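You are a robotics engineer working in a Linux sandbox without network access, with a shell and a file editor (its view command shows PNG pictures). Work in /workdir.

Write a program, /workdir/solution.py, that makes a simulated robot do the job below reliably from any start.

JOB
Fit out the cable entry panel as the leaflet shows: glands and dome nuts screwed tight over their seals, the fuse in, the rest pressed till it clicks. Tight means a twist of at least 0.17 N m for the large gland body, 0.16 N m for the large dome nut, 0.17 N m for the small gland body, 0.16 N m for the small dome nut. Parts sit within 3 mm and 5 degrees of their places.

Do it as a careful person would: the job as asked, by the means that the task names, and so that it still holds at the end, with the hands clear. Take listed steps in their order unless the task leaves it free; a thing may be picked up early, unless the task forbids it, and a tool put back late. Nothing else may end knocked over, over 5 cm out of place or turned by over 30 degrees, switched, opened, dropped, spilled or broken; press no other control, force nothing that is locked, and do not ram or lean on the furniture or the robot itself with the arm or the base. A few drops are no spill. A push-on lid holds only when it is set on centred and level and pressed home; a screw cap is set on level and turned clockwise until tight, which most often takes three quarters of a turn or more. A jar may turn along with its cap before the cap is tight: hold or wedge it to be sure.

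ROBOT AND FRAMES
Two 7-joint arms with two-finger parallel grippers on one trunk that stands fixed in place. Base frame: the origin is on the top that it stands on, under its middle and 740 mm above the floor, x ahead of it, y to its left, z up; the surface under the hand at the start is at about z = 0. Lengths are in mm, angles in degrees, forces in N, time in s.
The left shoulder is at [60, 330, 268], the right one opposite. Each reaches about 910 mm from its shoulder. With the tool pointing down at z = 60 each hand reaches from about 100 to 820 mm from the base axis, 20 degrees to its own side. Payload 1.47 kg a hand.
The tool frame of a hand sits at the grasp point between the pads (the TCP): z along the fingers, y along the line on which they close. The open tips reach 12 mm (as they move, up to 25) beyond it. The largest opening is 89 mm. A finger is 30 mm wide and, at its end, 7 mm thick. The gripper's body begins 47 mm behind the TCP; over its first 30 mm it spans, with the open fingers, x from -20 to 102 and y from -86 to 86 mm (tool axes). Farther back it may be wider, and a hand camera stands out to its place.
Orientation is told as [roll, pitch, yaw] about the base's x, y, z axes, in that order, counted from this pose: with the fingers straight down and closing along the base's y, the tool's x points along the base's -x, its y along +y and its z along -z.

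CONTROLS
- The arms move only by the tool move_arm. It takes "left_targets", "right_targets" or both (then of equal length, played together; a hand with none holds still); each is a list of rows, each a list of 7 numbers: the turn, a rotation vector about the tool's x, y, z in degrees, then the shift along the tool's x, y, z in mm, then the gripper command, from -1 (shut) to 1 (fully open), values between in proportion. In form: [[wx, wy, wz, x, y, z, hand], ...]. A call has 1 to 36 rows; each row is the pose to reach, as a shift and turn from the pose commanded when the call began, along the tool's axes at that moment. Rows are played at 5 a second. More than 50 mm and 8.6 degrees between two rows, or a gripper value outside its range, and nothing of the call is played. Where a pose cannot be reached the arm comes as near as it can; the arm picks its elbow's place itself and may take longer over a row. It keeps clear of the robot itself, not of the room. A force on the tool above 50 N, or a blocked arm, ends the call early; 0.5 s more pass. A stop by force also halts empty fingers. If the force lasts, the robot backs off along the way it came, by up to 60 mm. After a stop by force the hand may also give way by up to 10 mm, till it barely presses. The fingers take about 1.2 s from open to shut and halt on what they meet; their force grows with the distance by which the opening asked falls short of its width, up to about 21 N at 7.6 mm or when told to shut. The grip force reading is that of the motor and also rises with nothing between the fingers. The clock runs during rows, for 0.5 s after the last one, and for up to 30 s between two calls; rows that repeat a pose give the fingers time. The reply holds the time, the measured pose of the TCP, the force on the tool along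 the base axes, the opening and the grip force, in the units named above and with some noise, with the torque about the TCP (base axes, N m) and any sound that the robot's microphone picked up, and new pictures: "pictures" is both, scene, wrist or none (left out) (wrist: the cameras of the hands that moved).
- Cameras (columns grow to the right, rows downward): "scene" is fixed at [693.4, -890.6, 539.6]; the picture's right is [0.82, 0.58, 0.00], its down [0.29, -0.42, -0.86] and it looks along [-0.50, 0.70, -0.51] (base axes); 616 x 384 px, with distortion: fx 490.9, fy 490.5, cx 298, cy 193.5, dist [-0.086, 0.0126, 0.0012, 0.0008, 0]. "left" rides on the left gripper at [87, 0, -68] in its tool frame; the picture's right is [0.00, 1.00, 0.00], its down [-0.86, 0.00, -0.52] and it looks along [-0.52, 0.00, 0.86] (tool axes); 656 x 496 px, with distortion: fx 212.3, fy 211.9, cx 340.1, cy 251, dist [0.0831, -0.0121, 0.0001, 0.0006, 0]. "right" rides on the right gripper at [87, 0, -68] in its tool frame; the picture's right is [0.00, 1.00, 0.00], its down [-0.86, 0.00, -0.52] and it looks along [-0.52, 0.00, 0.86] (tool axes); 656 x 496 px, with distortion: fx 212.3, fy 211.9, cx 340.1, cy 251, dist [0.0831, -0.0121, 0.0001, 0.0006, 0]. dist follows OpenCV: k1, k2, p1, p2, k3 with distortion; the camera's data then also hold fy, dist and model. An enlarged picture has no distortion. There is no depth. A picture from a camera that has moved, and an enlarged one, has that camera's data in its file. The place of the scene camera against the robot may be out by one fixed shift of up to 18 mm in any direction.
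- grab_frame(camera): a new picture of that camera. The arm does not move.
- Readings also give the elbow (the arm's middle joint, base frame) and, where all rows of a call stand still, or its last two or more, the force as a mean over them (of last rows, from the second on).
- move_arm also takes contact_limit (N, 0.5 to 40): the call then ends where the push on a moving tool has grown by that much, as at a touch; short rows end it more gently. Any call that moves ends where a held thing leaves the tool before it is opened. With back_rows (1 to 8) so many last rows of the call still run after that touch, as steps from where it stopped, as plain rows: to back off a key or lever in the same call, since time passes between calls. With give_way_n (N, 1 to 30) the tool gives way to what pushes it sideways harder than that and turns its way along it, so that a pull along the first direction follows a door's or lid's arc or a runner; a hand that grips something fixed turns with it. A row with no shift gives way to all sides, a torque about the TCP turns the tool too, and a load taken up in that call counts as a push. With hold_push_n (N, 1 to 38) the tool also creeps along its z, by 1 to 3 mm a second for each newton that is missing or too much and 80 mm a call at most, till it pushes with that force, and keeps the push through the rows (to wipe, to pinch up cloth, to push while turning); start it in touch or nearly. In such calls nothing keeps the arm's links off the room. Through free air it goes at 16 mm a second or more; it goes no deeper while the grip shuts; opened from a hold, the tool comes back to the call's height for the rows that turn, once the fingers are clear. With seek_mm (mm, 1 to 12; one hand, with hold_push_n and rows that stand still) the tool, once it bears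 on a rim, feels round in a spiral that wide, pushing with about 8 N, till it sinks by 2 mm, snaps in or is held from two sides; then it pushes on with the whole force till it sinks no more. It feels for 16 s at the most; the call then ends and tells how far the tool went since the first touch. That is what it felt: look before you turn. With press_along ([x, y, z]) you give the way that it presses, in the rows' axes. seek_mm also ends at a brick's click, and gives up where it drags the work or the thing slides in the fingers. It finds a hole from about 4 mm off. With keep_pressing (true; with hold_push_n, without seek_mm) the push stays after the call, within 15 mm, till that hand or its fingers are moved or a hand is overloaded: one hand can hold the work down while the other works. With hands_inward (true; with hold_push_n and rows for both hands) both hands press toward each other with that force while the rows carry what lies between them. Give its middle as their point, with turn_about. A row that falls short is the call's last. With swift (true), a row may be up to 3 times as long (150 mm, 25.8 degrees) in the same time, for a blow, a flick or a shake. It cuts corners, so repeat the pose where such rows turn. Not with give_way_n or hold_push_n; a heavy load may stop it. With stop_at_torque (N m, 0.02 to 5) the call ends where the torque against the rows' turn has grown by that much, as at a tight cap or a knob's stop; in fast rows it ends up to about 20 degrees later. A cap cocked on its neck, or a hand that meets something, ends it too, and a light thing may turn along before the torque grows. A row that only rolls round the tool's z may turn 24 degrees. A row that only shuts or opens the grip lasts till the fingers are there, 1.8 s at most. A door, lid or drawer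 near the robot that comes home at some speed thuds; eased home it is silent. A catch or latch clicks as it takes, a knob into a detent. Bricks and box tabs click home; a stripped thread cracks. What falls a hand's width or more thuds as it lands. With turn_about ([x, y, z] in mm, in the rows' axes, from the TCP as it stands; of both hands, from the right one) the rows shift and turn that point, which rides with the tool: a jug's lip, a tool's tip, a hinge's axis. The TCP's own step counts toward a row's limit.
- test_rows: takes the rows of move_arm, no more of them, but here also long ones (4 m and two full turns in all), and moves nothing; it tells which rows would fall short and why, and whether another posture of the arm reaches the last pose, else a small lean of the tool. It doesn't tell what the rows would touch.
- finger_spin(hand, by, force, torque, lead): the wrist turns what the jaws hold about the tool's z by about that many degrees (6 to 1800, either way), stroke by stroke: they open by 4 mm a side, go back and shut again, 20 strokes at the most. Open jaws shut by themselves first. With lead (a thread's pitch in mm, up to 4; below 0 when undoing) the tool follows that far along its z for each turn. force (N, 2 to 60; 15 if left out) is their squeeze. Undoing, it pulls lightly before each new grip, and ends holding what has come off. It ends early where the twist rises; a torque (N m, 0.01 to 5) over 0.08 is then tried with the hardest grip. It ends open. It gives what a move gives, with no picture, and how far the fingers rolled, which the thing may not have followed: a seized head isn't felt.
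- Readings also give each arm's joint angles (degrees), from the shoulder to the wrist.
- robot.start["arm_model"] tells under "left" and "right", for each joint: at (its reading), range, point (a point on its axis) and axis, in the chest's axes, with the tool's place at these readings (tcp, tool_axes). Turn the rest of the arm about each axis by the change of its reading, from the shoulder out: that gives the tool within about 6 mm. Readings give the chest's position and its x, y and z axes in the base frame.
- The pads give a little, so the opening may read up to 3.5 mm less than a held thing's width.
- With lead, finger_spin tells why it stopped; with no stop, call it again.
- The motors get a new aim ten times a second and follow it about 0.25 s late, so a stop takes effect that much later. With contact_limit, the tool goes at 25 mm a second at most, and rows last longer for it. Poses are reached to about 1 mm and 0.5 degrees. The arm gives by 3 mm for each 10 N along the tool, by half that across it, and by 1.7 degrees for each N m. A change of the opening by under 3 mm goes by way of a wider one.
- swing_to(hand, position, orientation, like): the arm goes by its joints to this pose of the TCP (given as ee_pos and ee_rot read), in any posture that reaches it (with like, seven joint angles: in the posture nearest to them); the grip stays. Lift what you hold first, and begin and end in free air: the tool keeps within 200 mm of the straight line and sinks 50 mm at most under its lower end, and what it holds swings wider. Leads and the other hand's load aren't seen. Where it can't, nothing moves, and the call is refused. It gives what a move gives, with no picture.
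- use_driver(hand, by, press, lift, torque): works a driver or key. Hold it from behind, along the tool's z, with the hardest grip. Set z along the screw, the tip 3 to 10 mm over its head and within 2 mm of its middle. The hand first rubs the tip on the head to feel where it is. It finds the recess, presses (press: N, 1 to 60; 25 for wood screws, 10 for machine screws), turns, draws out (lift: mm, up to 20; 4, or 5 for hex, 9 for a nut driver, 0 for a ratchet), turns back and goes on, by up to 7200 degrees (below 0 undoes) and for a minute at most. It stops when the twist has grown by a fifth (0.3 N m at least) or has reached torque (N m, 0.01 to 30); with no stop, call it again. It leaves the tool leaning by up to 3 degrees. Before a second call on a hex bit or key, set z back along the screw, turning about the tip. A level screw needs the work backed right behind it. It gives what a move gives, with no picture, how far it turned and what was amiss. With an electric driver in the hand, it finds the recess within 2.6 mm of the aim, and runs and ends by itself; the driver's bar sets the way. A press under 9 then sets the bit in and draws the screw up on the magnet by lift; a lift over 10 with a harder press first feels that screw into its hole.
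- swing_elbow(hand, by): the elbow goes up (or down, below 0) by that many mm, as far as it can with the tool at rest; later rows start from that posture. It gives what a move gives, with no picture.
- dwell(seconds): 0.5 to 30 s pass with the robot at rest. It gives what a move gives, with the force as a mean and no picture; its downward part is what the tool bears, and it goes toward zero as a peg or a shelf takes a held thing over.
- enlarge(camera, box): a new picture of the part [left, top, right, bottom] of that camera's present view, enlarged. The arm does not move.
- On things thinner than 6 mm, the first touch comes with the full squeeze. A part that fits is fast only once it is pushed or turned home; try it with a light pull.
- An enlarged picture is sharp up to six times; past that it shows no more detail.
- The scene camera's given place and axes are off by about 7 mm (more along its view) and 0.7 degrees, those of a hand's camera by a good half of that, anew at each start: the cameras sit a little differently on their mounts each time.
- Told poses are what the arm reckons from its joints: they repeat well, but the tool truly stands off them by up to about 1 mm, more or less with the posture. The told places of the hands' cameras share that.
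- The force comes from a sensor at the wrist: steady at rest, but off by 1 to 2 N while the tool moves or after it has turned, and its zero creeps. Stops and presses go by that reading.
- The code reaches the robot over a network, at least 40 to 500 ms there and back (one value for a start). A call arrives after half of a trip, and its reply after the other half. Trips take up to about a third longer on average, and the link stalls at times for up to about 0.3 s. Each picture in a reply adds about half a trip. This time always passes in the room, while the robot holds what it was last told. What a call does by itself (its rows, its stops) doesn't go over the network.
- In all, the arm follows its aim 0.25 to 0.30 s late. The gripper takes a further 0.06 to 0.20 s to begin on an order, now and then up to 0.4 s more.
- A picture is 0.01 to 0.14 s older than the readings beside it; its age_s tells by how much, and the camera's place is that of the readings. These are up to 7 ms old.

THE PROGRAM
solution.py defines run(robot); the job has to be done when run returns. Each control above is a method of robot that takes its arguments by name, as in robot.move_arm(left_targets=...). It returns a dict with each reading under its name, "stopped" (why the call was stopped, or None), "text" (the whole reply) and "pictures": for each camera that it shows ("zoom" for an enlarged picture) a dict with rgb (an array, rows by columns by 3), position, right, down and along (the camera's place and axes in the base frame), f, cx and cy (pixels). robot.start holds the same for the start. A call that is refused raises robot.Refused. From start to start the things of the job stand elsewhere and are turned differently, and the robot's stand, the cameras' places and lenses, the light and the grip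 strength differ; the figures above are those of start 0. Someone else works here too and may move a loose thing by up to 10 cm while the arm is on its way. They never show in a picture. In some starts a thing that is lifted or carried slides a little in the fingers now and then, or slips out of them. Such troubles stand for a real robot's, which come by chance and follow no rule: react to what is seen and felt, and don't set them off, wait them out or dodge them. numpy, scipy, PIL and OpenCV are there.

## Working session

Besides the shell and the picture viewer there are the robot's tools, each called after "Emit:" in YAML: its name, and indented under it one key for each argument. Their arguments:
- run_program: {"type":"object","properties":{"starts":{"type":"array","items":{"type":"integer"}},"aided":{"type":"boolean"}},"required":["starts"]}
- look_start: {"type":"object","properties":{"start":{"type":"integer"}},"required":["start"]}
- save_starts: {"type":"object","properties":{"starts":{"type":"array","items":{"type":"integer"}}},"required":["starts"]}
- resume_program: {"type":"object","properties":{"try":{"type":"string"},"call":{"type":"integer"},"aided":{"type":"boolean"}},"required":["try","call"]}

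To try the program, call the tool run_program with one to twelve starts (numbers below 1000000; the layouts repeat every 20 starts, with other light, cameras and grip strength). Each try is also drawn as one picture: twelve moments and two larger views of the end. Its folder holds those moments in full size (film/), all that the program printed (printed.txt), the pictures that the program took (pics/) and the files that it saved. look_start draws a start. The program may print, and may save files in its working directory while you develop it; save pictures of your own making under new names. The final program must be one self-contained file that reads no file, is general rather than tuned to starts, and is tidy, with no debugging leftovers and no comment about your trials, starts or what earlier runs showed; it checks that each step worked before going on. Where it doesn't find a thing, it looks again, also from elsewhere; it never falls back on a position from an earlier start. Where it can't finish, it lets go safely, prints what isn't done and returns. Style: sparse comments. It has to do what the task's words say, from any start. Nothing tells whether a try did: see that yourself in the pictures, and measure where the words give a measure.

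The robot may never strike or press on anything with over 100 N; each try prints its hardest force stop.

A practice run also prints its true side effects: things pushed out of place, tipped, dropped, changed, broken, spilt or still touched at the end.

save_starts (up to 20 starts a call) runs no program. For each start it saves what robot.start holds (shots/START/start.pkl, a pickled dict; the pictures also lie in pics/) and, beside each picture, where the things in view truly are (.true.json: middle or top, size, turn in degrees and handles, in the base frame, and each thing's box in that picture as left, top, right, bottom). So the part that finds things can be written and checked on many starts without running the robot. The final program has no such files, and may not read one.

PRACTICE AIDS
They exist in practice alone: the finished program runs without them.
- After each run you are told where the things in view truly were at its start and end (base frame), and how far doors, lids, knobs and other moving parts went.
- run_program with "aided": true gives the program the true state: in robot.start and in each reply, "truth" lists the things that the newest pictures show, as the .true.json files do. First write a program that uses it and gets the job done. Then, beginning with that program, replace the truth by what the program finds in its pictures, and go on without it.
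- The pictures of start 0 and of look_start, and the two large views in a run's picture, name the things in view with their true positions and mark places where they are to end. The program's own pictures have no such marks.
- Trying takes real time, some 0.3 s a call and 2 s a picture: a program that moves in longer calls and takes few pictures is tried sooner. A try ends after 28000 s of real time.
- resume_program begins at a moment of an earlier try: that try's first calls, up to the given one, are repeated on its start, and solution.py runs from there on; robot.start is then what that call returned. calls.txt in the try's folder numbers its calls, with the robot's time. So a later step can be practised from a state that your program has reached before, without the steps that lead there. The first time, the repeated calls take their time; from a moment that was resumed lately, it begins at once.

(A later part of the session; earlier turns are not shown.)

```bash
cd /workdir; for s in 161 165; do echo "== $s"; grep -E "RESULT|DROPPED|SETBACK|examine|set down| low |NO WAY|force" runs/025_start$s/log.txt | sed -E 's/ e\[[^]]*\] yaw[0-9.]* F/ F/; s/TRUTH/T/; s/eyaw[-0-9.]* //; s/ foot[-0-9.]* yaw[-0-9.]*//' | awk '!(/examine/ && / 0 0\.[6-9]/)' | cut -c1-135; done
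```

```text
== 161
54  low 0.78 [0.06,-0.01,-0.12] T e[0.19,-0.44,-0.1] tilt0
71 DROPPED fuse [317.0,166.0,3.0] 90 [8.42,44.58,-42.0]
71 SETBACK fuse it slipped out of the fingers
100  examine [238.43,-49.53,4.0] fuse 0 -0.01 T e[-78.36,-215.23,17.04] tilt90
125  examine [239.43,-48.53,4.0] fuse 0 0.0 T e[-77.72,-214.55,17.04] tilt90
127  examine [264.95,-16.17,4.0] fuse 0 -1.06 T e[-54.54,-182.08,17.01] tilt90
130  examine [117.6,-87.38,0.0] fuse 90 0.23 T e[-209.0,-248.48,0.14] tilt90
164  examine [239.43,-48.53,4.0] fuse 0 0.11 T e[-78.84,-214.64,17.05] tilt90
168  examine [390.76,-72.14,0.0] fuse 90 0.35 T e[73.74,-234.08,0.24] tilt90
171  examine [41.04,68.78,0.0] fuse 90 0.55 T e[-275.4,-98.5,0.31] tilt90
183    move 19  p[23.2,81.9,51.7] F[-1.0,0.5,2.5] M0.03 o16.1 q7 -108.6 stopped in row 19 ): the force on the tool passed its limit at 
210  low 0.23 [0.05,0.03,-0.09] T e[-275.33,-98.44,0.22] tilt90
210 SETBACK fuse it is no longer where it was seen
241  examine [239.43,-47.53,4.0] fuse 0 -0.03 T e[-78.06,-214.95,17.04] tilt90
268  examine [238.43,-49.53,4.0] fuse 0 -0.1 T e[-77.97,-215.19,17.04] tilt90
271  examine [37.72,75.05,0.0] fuse 90 0.68 T e[-273.6,-76.92,-0.06] tilt90
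279    move 22  p[53.0,98.1,52.1] F[0.6,1.3,2.6] M0.01 o16.1 q7 118.4 stopped in row 22 ): the force on the tool passed its limit at 50
283  low 0.13 [-0.28,0.33,-0.07] T e[-273.79,-76.67,-0.13] tilt90
283 SETBACK fuse it is no longer where it was seen
311  examine [239.43,-48.53,4.0] fuse 0 0.05 T e[-78.59,-214.75,17.05] tilt90
336  examine [238.43,-49.53,4.0] fuse 0 -0.04 T e[-78.07,-215.34,17.03] tilt90
339  examine [35.74,47.95,0.0] fuse 90 0.47 T e[-266.5,-103.8,0.47] tilt90
348    move 22  p[58.2,71.4,52.9] F[0.6,0.8,3.1] M-0.03 o16.1 q7 123.6 stopped in row 22 ): the force on the tool passed its limit at 5
351  low 0.36 [0.91,0.28,-0.03] T e[-265.75,-103.4,0.43] tilt90
352    move 2  p[53.8,62.7,51.2] F[-0.2,1.0,3.0] M0.00 o16.1 q7 113.9 stopped in row 2 (: the force on the tool passed its limit at 50 
353 SETBACK fuse the fingers could not get down beside it
380  examine [239.43,-49.53,4.0] fuse 0 0.08 T e[-78.24,-215.14,17.05] tilt90
405  examine [238.43,-49.53,4.0] fuse 0 0.05 T e[-78.28,-215.2,17.05] tilt90
408  examine [39.86,46.33,0.0] fuse 90 0.52 T e[-266.9,-105.51,0.52] tilt90
416    move 22  p[58.5,71.3,52.2] F[0.9,0.2,3.2] M-0.03 o10.8 q7 121.6 stopped in row 22 ): the force on the tool passed its limit at 5
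419    move 3  p[54.5,65.7,53.8] F[0.3,-0.5,0.6] M-0.02 o10.8 q7 114.6 stopped in row 3 (: the force on the tool passed its limit at 50
421  low 0.29 [-0.15,-0.83,0.43] T e[-266.84,-106.48,0.96] tilt90
421 SETBACK fuse it is no longer where it was seen
449  examine [238.43,-49.53,4.0] fuse 0 -0.07 T e[-78.22,-215.33,17.04] tilt90
475  examine [239.43,-47.53,4.0] fuse 0 -0.01 T e[-78.13,-214.53,17.06] tilt90
478  examine [41.46,65.09,0.0] fuse 90 0.73 T e[-286.95,-91.82,-0.16] tilt90
486    move 22  p[38.9,82.4,52.4] F[0.6,-0.4,0.8] M-0.01 o10.8 q7 123.3 stopped in row 22 ): the force on the tool passed its limit at 
490  low 0.17 [0.04,0.13,-0.28] T e[-286.96,-91.65,-0.44] tilt90
490 SETBACK fuse it is no longer where it was seen
518  examine [239.43,-48.53,4.0] fuse 0 -0.02 T e[-78.17,-214.94,17.05] tilt90
543  examine [239.43,-48.53,4.0] fuse 0 -0.09 T e[-77.61,-214.86,17.03] tilt90
546  examine [20.54,65.51,0.0] fuse 90 0.48 T e[-290.67,-114.39,0.08] tilt90
548 RESULT FAIL fuse the fuse is out of reach
599  low 0.91 [-0.03,0.01,-0.18] T e[-0.81,-0.33,-0.71] tilt0
611    move 17 {contact_limit:4.5} p[369.0,69.3,45.7] F[0.2,0.5,0.4] M-0.01 o19.2 q7 -36.9 stopped in row 17 ): the force on the tool c
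611  set down <[369.31,69.49,48.24] y109.4 t0.0> -0.0 [-0.31,-0.19,-2.54] [72.3,9.0,-31.2,142.4,9.0,30.2,-36.9]
621  low 0.89 [-0.16,-0.04,0.14] T e[-0.88,-0.94,-0.35] tilt0
637 DROPPED fuse holder [364.0,63.0,9.0] 80 [48.01,150.64,-36.0]
637 SETBACK fuse holder it slipped out of the fingers
663  examine [365.46,57.85,0.0] fuse holder 80 0.69 T e[-0.11,-0.68,-0.41] tilt80
670  low 0.79 [-0.07,0.18,0.82] T e[-0.29,-0.54,0.41] tilt80
684    move 17 {contact_limit:4.5} p[383.5,77.4,28.4] F[-0.2,-0.2,0.7] M-0.01 o19.5 q7 -152.5 stopped in row 14 ): the force on the too
684  set down <[383.18,77.2,27.82] y49.4 t66.0> -66.0 [0.32,0.2,0.58] [-5.0,38.9,17.2,117.9,45.8,73.0,-152.5]
700  low 0.88 [0.13,-0.01,0.02] T e[-0.18,-0.78,-0.59] tilt0
712    move 17 {contact_limit:4.5} p[372.3,62.7,48.1] F[0.0,0.0,0.1] M0.00 o20.1 q7 -28.9 stopped in row 16 ): the force on the tool ch
712  set down <[371.6,63.01,48.2] y109.4 t0.2> -0.2 [0.7,-0.31,-0.1] [35.7,8.2,4.7,141.3,-1.2,30.3,-28.9]
715 RESULT ok fuse holder
730  examine [215.92,-78.89,4.0] green indicator 0 0.46 T e[0.08,-1.21,0.07] tilt0
734  low 0.56 [-0.27,0.24,0.32] T e[-0.19,-0.97,0.39] tilt0
750 DROPPED green indicator [186.0,31.0,11.0] 81 [196.51,47.41,-34.0]
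750 SETBACK green indicator it slipped out of the fingers
790  examine [177.9,31.4,0.0] green indicator 81 0.72 T e[0.14,-0.08,-0.47] tilt81
798  low 0.58 [-0.2,-0.08,0.77] T e[-0.06,-0.12,0.3] tilt81
813    move 17 {contact_limit:4.5} p[562.9,289.8,29.1] F[0.1,-0.2,0.7] M0.04 o21.7 q7 153.7 stopped in row 14 ): the force on the tool 
813  set down <[562.54,289.76,28.37] y-123.0 t66.0> -66.0 [0.36,0.04,0.73] [-13.3,45.9,44.4,122.8,-102.1,91.4,153.7]
825  examine [571.43,303.47,0.0] green indicator 0 0.56 T e[1.16,-1.03,0.14] tilt0
830  low 0.62 [-0.09,-0.4,0.38] T e[1.06,-1.43,0.52] tilt0
842    move 17 {contact_limit:4.5} p[551.0,283.3,47.4] F[-0.1,-0.1,0.3] M0.00 o22.0 q7 28.5 stopped in row 14 ): the force on the tool 
842  set down <[551.01,283.28,46.58] y-155.4 t0.2> 0.2 [-0.01,0.02,0.82] [8.4,20.7,-3.0,122.9,2.0,36.8,28.5]
845 RESULT ok green indicator
857  low 0.69 [0.44,-0.38,0.12] T e[-0.02,-0.46,0.07] tilt0
872 DROPPED large dome nut [422.0,260.0,55.0] 7 [-132.3,52.35,10.0]
872 SETBACK large dome nut it slipped out of the fingers
902  examine [413.01,257.37,45.0] large dome nut 0 0.46 T e[0.22,-0.03,0.67] tilt7
910  low 0.34 [-0.09,-0.19,-0.13] T e[0.13,-0.21,0.55] tilt7
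921    move 17 {contact_limit:4.5} p[556.5,283.2,45.5] F[-1.1,-0.1,2.5] M-0.01 o37.5 q7 -67.9 stopped in row 3 (: the force on the tool
921  set down <[551.58,283.15,26.78] y114.6 t0.2> 0.2 [4.92,0.05,18.72] [22.5,22.4,-17.3,122.1,10.9,36.6,-67.9]
924 RESULT ok large dome nut
926  examine [551.43,283.47,0.0] large dome nut 0 0.27 T e[2.97,1.41,-18.52] tilt18
931  examine [474.16,365.6,0.0] red gland seal 0 0.54 T e[0.09,0.05,0.22] tilt0
936  low 0.79 [-0.34,-0.21,0.32] T e[-0.25,-0.16,0.54] tilt0
953 DROPPED red gland seal [511.0,388.0,12.0] 90 [-285.74,24.77,-33.0]
953 SETBACK red gland seal it slipped out of the fingers
982  examine [511.58,388.46,0.0] red gland seal 90 0.74 T e[0.56,-0.83,0.89] tilt90
982 RESULT FAIL red gland seal the red gland seal is out of reach
994  low 0.79 [-0.02,-0.01,-0.0] T e[-0.17,-0.34,-0.29] tilt0
1012 DROPPED large gland body [433.0,493.0,16.0] 180 [-304.82,-104.63,-29.0]
1012 SETBACK large gland body it slipped out of the fingers
1039  examine [430.91,496.36,0.0] large gland body 180 0.52 T e[0.4,-0.67,-1.27] tilt180
1056  low 0.61 [-0.01,0.16,0.41] T e[0.39,-0.5,-0.87] tilt180
1071    move 17 {contact_limit:4.5} p[574.2,518.1,34.8] F[-0.1,-0.1,1.2] M0.00 o43.1 q7 -136.9 stopped in row 14 ): the force on the to
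1071  set down <[574.33,518.01,34.11] y78.7 t65.0> -65.0 [-0.13,0.09,0.69] [-41.4,79.4,10.7,37.2,32.0,113.4,-136.9]
1082  examine [571.43,503.47,0.0] large gland body 90 0.68 T e[0.42,-1.31,0.07] tilt90
1094  low 0.74 [-0.79,0.08,0.09] T e[-0.38,-1.23,0.17] tilt90
1110    move 17 {contact_limit:4.5} p[574.3,515.3,29.0] F[-0.1,-0.5,1.2] M-0.02 o42.8 q7 -131.4 stopped in row 14 ): the force on the t
1110  set down <[573.77,515.18,27.69] y78.7 t65.0> -65.0 [0.53,0.12,1.31] [-48.3,81.7,31.5,39.2,14.1,109.4,-131.4]
1132  low 0.82 [-0.05,0.07,-0.18] T e[0.89,-0.83,-0.2] tilt0
1146    move 17 {contact_limit:4.5} p[352.4,443.4,34.9] F[0.0,-0.2,0.5] M0.01 o37.2 q7 31.6 stopped in row 15 ): the force on the tool 
1146  set down <[351.63,443.72,34.52] y-128.7 t0.0> -0.0 [0.77,-0.32,0.38] [-15.8,-4.5,-5.6,160.8,-1.9,23.7,31.6]
1148 RESULT ok large gland body
== 165
58  low 0.84 [0.09,0.03,-0.45] T e[0.05,-0.74,-0.45] tilt0
75 DROPPED fuse [157.0,-9.0,3.0] 90 [245.19,54.79,-42.0]
75 SETBACK fuse it slipped out of the fingers
105  examine [186.59,-95.86,4.0] fuse 0 0.03 T e[28.68,-87.03,17.03] tilt90
134  examine [186.59,-96.86,4.0] fuse 0 0.14 T e[29.54,-87.78,17.02] tilt90
136  examine [154.7,-10.73,0.0] fuse 90 0.77 T e[-1.71,-0.23,-0.89] tilt90
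145  low 0.81 [0.51,-0.73,0.29] T e[-1.1,-1.04,-0.59] tilt90
186 RESULT FAIL fuse the fuse could not be put down
247  low 0.95 [0.07,0.14,0.49] T e[-2.01,-0.58,-0.1] tilt0
262 DROPPED fuse holder [306.0,-86.0,9.0] 80 [194.3,214.6,-36.0]
262 SETBACK fuse holder it slipped out of the fingers
294  examine [308.97,-91.02,0.0] fuse holder 80 0.74 T e[-0.65,-1.21,0.4] tilt80
304  low 0.69 [0.15,0.02,-0.19] T e[-0.52,-1.23,0.21] tilt80
319    move 17 {contact_limit:4.5} p[529.6,220.2,31.1] F[-0.3,0.0,0.6] M0.00 o20.0 q7 -97.8 stopped in row 14 ): the force on the tool 
319  set down <[529.06,220.4,31.17] y47.2 t18.0> 18.0 [0.54,-0.2,-0.07] [46.4,21.7,-29.1,132.6,-16.9,22.0,-97.8]
324  examine [531.59,223.14,0.0] fuse holder 80 0.64 T e[1.05,-1.48,0.04] tilt80
334  low 0.82 [-0.12,0.03,0.35] T e[0.96,-1.48,0.39] tilt80
350    move 17 {contact_limit:4.5} p[586.0,443.9,33.3] F[-0.1,-0.2,0.6] M-0.01 o19.2 q7 77.1 stopped in row 17 ): the force on the tool
350  set down <[585.99,443.5,33.49] y-105.9 t55.0> -55.0 [0.01,0.4,-0.19] [70.0,75.9,-66.1,123.4,26.1,21.3,77.1]
368  low 0.92 [0.01,-0.16,0.36] T e[0.99,-1.02,-0.09] tilt0
380    move 17 {contact_limit:4.5} p[551.5,462.8,47.4] F[-0.1,0.2,0.3] M0.00 o19.2 q7 26.7 stopped in row 14 ): the force on the tool c
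380  set down <[551.28,462.83,47.4] y-134.8 t0.0> -0.0 [0.22,-0.03,-0.0] [-7.8,23.1,-7.5,119.3,4.7,38.0,26.7]
383 RESULT ok fuse holder
399  low 0.71 [0.28,-0.33,-0.55] T e[-1.22,-1.19,-0.31] tilt0
414 DROPPED green indicator [181.0,-48.0,11.0] 81 [255.8,99.33,-34.0]
414 SETBACK green indicator it slipped out of the fingers
449  examine [326.51,30.59,0.0] green indicator 90 0.32 T e[149.08,83.69,-0.01] tilt81
455  examine [174.33,-60.02,0.0] green indicator 81 0.68 T e[-0.27,0.24,0.06] tilt81
465  low 0.64 [0.45,-0.68,0.59] T e[0.22,-0.46,0.65] tilt81
483    move 17 {contact_limit:4.5} p[526.7,239.3,29.9] F[0.1,0.2,0.6] M0.01 o21.6 q7 49.7 stopped in row 15 ): the force on the tool ch
483  set down <[526.54,239.45,28.61] y107.2 t66.0> -66.0 [0.16,-0.15,1.29] [122.2,-75.0,-133.0,99.1,-152.2,-39.9,49.7]
501  low 0.63 [0.15,-0.05,-0.44] T e[-0.24,-1.52,-0.07] tilt0
514    move 17 {contact_limit:4.5} p[532.7,222.9,47.5] F[0.1,0.2,0.2] M0.00 o22.0 q7 -27.9 stopped in row 14 ): the force on the tool c
514  set down <[531.83,222.92,47.69] y137.2 t0.0> -0.0 [0.87,-0.02,-0.19] [7.0,19.3,5.8,125.1,-3.2,35.8,-27.9]
516 RESULT ok green indicator
518  examine [531.59,223.14,0.0] green indicator 0 0.57 T e[0.03,-1.29,0.26] tilt0
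529  low 0.76 [0.09,-0.69,0.56] T e[0.64,-1.43,0.62] tilt0
544 DROPPED large dome nut [460.0,160.0,11.0] 180 [-88.55,149.6,-34.0]
544 SETBACK large dome nut it slipped out of the fingers
580  examine [459.91,157.19,0.0] large dome nut 180 0.72 T e[-0.4,-1.98,0.75] tilt180
588  low 0.8 [0.87,0.47,-0.66] T e[0.47,-1.51,0.09] tilt180
603    move 17 {contact_limit:4.5} p[498.7,208.6,25.8] F[-0.1,-0.5,0.7] M0.02 o43.2 q7 155.9 stopped in row 15 ): the force on the tool
603  set down <[498.36,209.1,25.55] y-133.3 t65.0> -65.0 [0.34,-0.5,0.25] [75.7,36.7,-36.6,132.0,-71.5,47.2,155.9]
615  examine [511.59,223.14,0.0] large dome nut 90 0.53 T e[-0.11,-1.26,0.59] tilt90
621  low 0.73 [0.78,-0.01,0.09] T e[0.68,-1.29,0.68] tilt90
638    move 17 {contact_limit:4.5} p[503.6,213.3,24.6] F[0.0,-0.2,0.7] M-0.01 o43.2 q7 160.3 stopped in row 16 ): the force on the tool
638  set down <[502.73,213.73,24.86] y-133.3 t66.0> -66.0 [0.87,-0.43,-0.26] [37.7,31.3,2.2,130.5,-86.0,67.2,160.3]
657  low 0.79 [-0.12,-0.8,0.72] T e[0.08,-1.74,0.55] tilt0
661    move 9 {contact_limit:6} p[513.2,220.7,41.1] F[-0.1,-0.1,1.2] M0.00 o48.8 q7 -29.9 stopped in row 6 (: the force on the tool cha
662 SETBACK large dome nut the fingers could not get down beside it
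695  low 0.77 [0.48,0.28,0.51] T e[0.66,-1.7,0.44] tilt0
707    move 17 {contact_limit:4.5} p[458.9,164.3,34.0] F[-0.1,-0.1,0.4] M0.00 o37.2 q7 32.1 stopped in row 14 ): the force on the tool 
707  set down <[458.75,164.01,32.88] y-173.1 t0.0> -0.0 [0.15,0.29,1.12] [15.5,13.6,6.8,137.0,-3.3,29.4,32.1]
718  low 0.72 [0.53,0.07,0.63] T e[0.5,-1.04,0.64] tilt0
730    move 17 {contact_limit:4.5} p[451.9,163.2,26.6] F[-0.1,0.1,0.4] M0.01 o37.2 q7 32.9 stopped in row 14 ): the force on the tool c
730  set down <[451.41,163.12,25.72] y-173.1 t0.1> 0.1 [0.49,0.08,0.88] [15.2,14.0,7.5,138.1,-4.1,28.2,32.9]
733 RESULT ok large dome nut
740  examine [459.52,377.9,0.0] red gland seal 0 0.59 T e[0.63,-0.24,0.19] tilt0
744  low 0.81 [0.43,-0.74,0.61] T e[1.05,-0.99,0.81] tilt0
759 DROPPED red gland seal [452.0,372.0,11.0] 0 [-232.83,-5.94,-34.0]
759 SETBACK red gland seal it slipped out of the fingers
791  low 0.78 [0.42,-0.18,0.02] T e[0.21,-0.59,0.19] tilt0
804    move 17 {contact_limit:4.5} p[471.3,402.7,39.9] F[-0.1,-0.1,0.5] M0.01 o24.4 q7 -29.6 stopped in row 15 ): the force on the tool
804  set down <[471.4,403.21,39.93] y160.1 t0.3> 0.3 [-0.1,-0.51,-0.03] [-8.5,10.6,-1.4,139.7,0.1,30.0,-29.6]
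806 RESULT ok red gland seal
808  examine [471.59,403.14,0.0] red gland seal 0 0.58 T e[0.41,-0.57,0.26] tilt0
825  examine [544.32,226.41,0.0] large gland body 90 0.29 T e[175.64,-238.0,2.45] tilt0
834  examine [372.42,464.96,0.0] large gland body 180 0.52 T e[0.72,-0.4,-1.64] tilt0
844  low 0.4 [-0.06,0.25,-0.47] T e[0.66,-0.16,-2.11] tilt0
861    move 17 {contact_limit:4.5} p[487.9,447.4,28.9] F[0.0,0.3,0.4] M0.00 o43.2 q7 160.5 stopped in row 15 ): the force on the tool c
861  set down <[488.03,447.52,28.71] y-102.9 t65.0> -65.0 [-0.13,-0.12,0.19] [-23.1,34.4,34.6,133.1,-93.3,82.3,160.5]
873  examine [491.59,463.14,0.0] large gland body 90 0.8 T e[1.1,-0.4,-0.02] tilt90
884  low 0.71 [-0.55,-0.18,-0.28] T e[0.6,-0.59,-0.3] tilt90
905    move 17 {contact_limit:4.5} p[344.2,73.8,26.8] F[0.0,-0.1,0.6] M0.00 o42.8 q7 132.2 stopped in row 16 ): the force on the tool c
905  set down <[343.83,73.96,27.66] y-130.3 t65.0> -65.0 [0.37,-0.16,-0.86] [-56.4,-53.5,126.6,127.3,-15.5,55.5,132.2]
928  low 0.77 [0.34,-0.83,0.4] T e[0.54,-1.21,-0.03] tilt0
944 DROPPED large gland body [342.0,36.0,18.0] 168 [82.57,153.81,-27.0]
944 SETBACK large gland body it slipped out of the fingers
984  examine [544.0,226.66,0.0] large gland body 90 0.27 T e[207.72,189.92,0.59] tilt168
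996  examine [339.49,33.36,0.0] large gland body 0 0.44 T e[0.29,0.77,-2.71] tilt168
1011  low 0.37 [-0.22,0.27,-0.42] T e[0.06,1.03,-3.12] tilt168
1026    move 17 {contact_limit:4.5} p[352.2,443.4,34.4] F[-0.4,-0.1,0.7] M0.00 o38.0 q7 -114.9 stopped in row 16 ): the force on the to
1026  set down <[351.65,443.47,35.25] y81.2 t0.2> 0.2 [0.55,-0.07,-0.85] [8.5,-5.0,-31.0,160.6,-6.9,24.1,-114.9]
1029 RESULT ok large gland body
```

```bash
cd /workdir
grep -A8 "examine \[407.45" runs/025_start160/log.txt | cut -c1-200; grep -A6 "examine \[511.58,388" runs/025_start161/log.txt | cut -c1-200; awk '$1>=145 && $1<=186' runs/025_start165/log.txt | cut -c1-190 | sed -E 's/row [0-9, ]+\(/(/' | awk 'NR<14 || NR%25==0'
```

```text
104  examine [407.45,-413.23,0.0] fuse cap 90 0.79 TRUTH e[-0.98,-0.81,0.03] foot-2.0 yaw-10.0 eyaw0.0 tilt90
104 RESULT FAIL fuse cap the fuse cap is out of reach
104 ===== white grommet
104   way to [299.85,-412.74,125.0] 20.09 at 125.0
109    move 3  p[299.8,-413.1,125.0] e[-0.05,-0.36,0.0] yaw181.0 F[-0.3,0.5,0.5] M0.00 o0.0 q7 -13.2  
109  examine [386.84,-411.13,0.0] white grommet 0 0.93 TRUTH e[-0.98,-1.12,0.02] foot0.0 yaw-35.0 eyaw-0.0 tilt0
112    move 1  p[299.9,-413.0,125.0] e[0.06,-0.2,0.0] yaw181.0 F[-0.5,0.3,0.5] M0.00 o41.2 q7 -13.1  
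112   way to [385.02,-411.12,54.14] 14.01 at 125.0
115    move 5  p[384.8,-410.8,54.4] e[-0.22,0.32,0.26] yaw179.9 F[-0.2,0.5,0.4] M0.00 o41.2 q7 -12.4  
982  examine [511.58,388.46,0.0] red gland seal 90 0.74 TRUTH e[0.56,-0.83,0.89] foot-4.0 yaw-88.0 eyaw0.0 tilt90
982 RESULT FAIL red gland seal the red gland seal is out of reach
982 ===== large gland body
982   way to [418.4,366.03,125.0] 103.98 at 125.0
988    move 5  p[418.4,366.7,125.2] e[-0.0,0.67,0.2] yaw289.8 F[0.1,-0.5,-0.1] M0.01 o0.0 q7 103.2  
988  examine [389.05,447.93,0.0] large gland body 0 0.79 TRUTH e[-0.15,-0.33,-0.29] foot0.0 yaw-116.0 eyaw-0.3 tilt0
992    move 1  p[418.5,366.5,125.0] e[0.1,0.35,-0.03] yaw289.7 F[0.1,-0.2,-0.1] M0.00 o48.0 q7 103.1  
145    move 24  p[165.0,0.8,42.1] e[0.68,-0.06,-0.51] yaw228.0 F[0.0,0.5,-0.1] M0.00 o16.0 q7 113.2  
145  grip [<[164.32,0.86,26.7] y-131.8 t3.0>,-131.83,6.2,16.2,-81.99] 120.58 [48.2,-1.5,23.8,155.7,7.5,24.3,113.2]
145  low 0.81 [0.51,-0.73,0.29] TRUTH e[-1.1,-1.04,-0.59] foot-1.0 yaw-42.0 eyaw0.0 tilt90
147    move 2  p[165.5,-0.7,34.3] e[0.57,-0.75,-0.31] yaw228.0 F[-0.3,0.5,-0.2] M0.00 o16.0 q7 114.3  
149    move 4 {contact_limit:6} p[165.6,-0.5,26.5] e[0.58,-0.42,-0.15] yaw228.0 F[0.1,0.1,0.0] M0.01 o16.0 q7 115.3  
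150    move 1  p[165.5,-0.6,26.5] e[0.48,-0.52,-0.15] yaw228.0 F[0.0,0.1,0.1] M0.01 o6.0 q7 115.3  
151    move 1  p[165.5,-0.6,26.5] e[0.48,-0.52,-0.15] yaw228.0 F[-0.1,0.0,0.0] M0.01 o6.0 q7 115.3  
151 ===== fuse
151    test: left hand would fall short: (row 20: the arm is stretched; short by 11.0 mm and 0.0 degrees; no clear posture reaches the last pose fro
151    test: left hand would fall short: (row 21: the arm is stretched; short by 23.0 mm and 0.0 degrees; no clear posture reaches the last pose fro
151    test: left hand would fall short: (row 11: the arm is stretched; short by 12.0 mm and 0.0 degrees; no clear posture reaches the last pose from he
151    test: left hand would fall short: (row 12: the arm is stretched; short by 23.0 mm and 0.0 degrees; no clear posture reaches the last pose from he
151    test: left hand would fall short: (row 12: the arm is stretched; short by 23.0 mm and 0.0 degrees; no clear posture reaches the last pose from he
162    test: left hand would fall short: (row 2: joint 6 at its end (1 is at the shoulder); short by 3.0 mm and 7.0 degrees; no clear po
172    test: left hand would fall short: (row 3: the arm is stretched; short by 4.0 mm and 9.0 degrees; no clear posture reaches the la
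172    test: left hand would fall short: (row 14: joint 1 at its end (1 is at the shoulder); short by 8.0 mm and 4.0 degrees; no clear posture r
186    test: left hand would fall short: (row 10: joint 5, 6 at its end (1 is at the shoulder); short by 43.0 mm and 3.0 degrees; an
```

```bash
cd /workdir; ls; ls src dev; wc -l src/*
```

```text
dev
pics
runs
shots
solution.py
src
src_bak5
start0
v
dev:
bige.py
build.sh
col.py
ctx.sh
ed.py
fitpanel.py
fitpanel2.py
hooks.py
layouts.py
lib0.py
lib1.py
lib2.py
m0.py
mode.py
mont.py
p1.py
p2.py
short.py
snaps.py
t1.py
t10.py
t11.py
t12.py
t13.py
t14.py
t15.py
t16.py
t17.py
t18.py
t19.py
t2.py
t20.py
t21.py
t22.py
t23.py
t24.py
t25.py
t26.py
t3.py
t4.py
t5.py
t6.py
t7.py
t8.py
t9.py
vis.py
x1.py
x2.py
x3.py
x4.py
x_data.py
x_survey.py
x_thread.py

src:
a_base.py
b_view.py
c_panel.py
d_shape.py
e_parts.py
f_room.py
g_arm.py
g_table.py
h_cell.py
i_job.py
z_run.py
  115 src/a_base.py
  129 src/b_view.py
  142 src/c_panel.py
  139 src/d_shape.py
   46 src/e_parts.py
   83 src/f_room.py
  158 src/g_arm.py
  142 src/g_table.py
  186 src/h_cell.py
  530 src/i_job.py
   22 src/z_run.py
 1692 total
```

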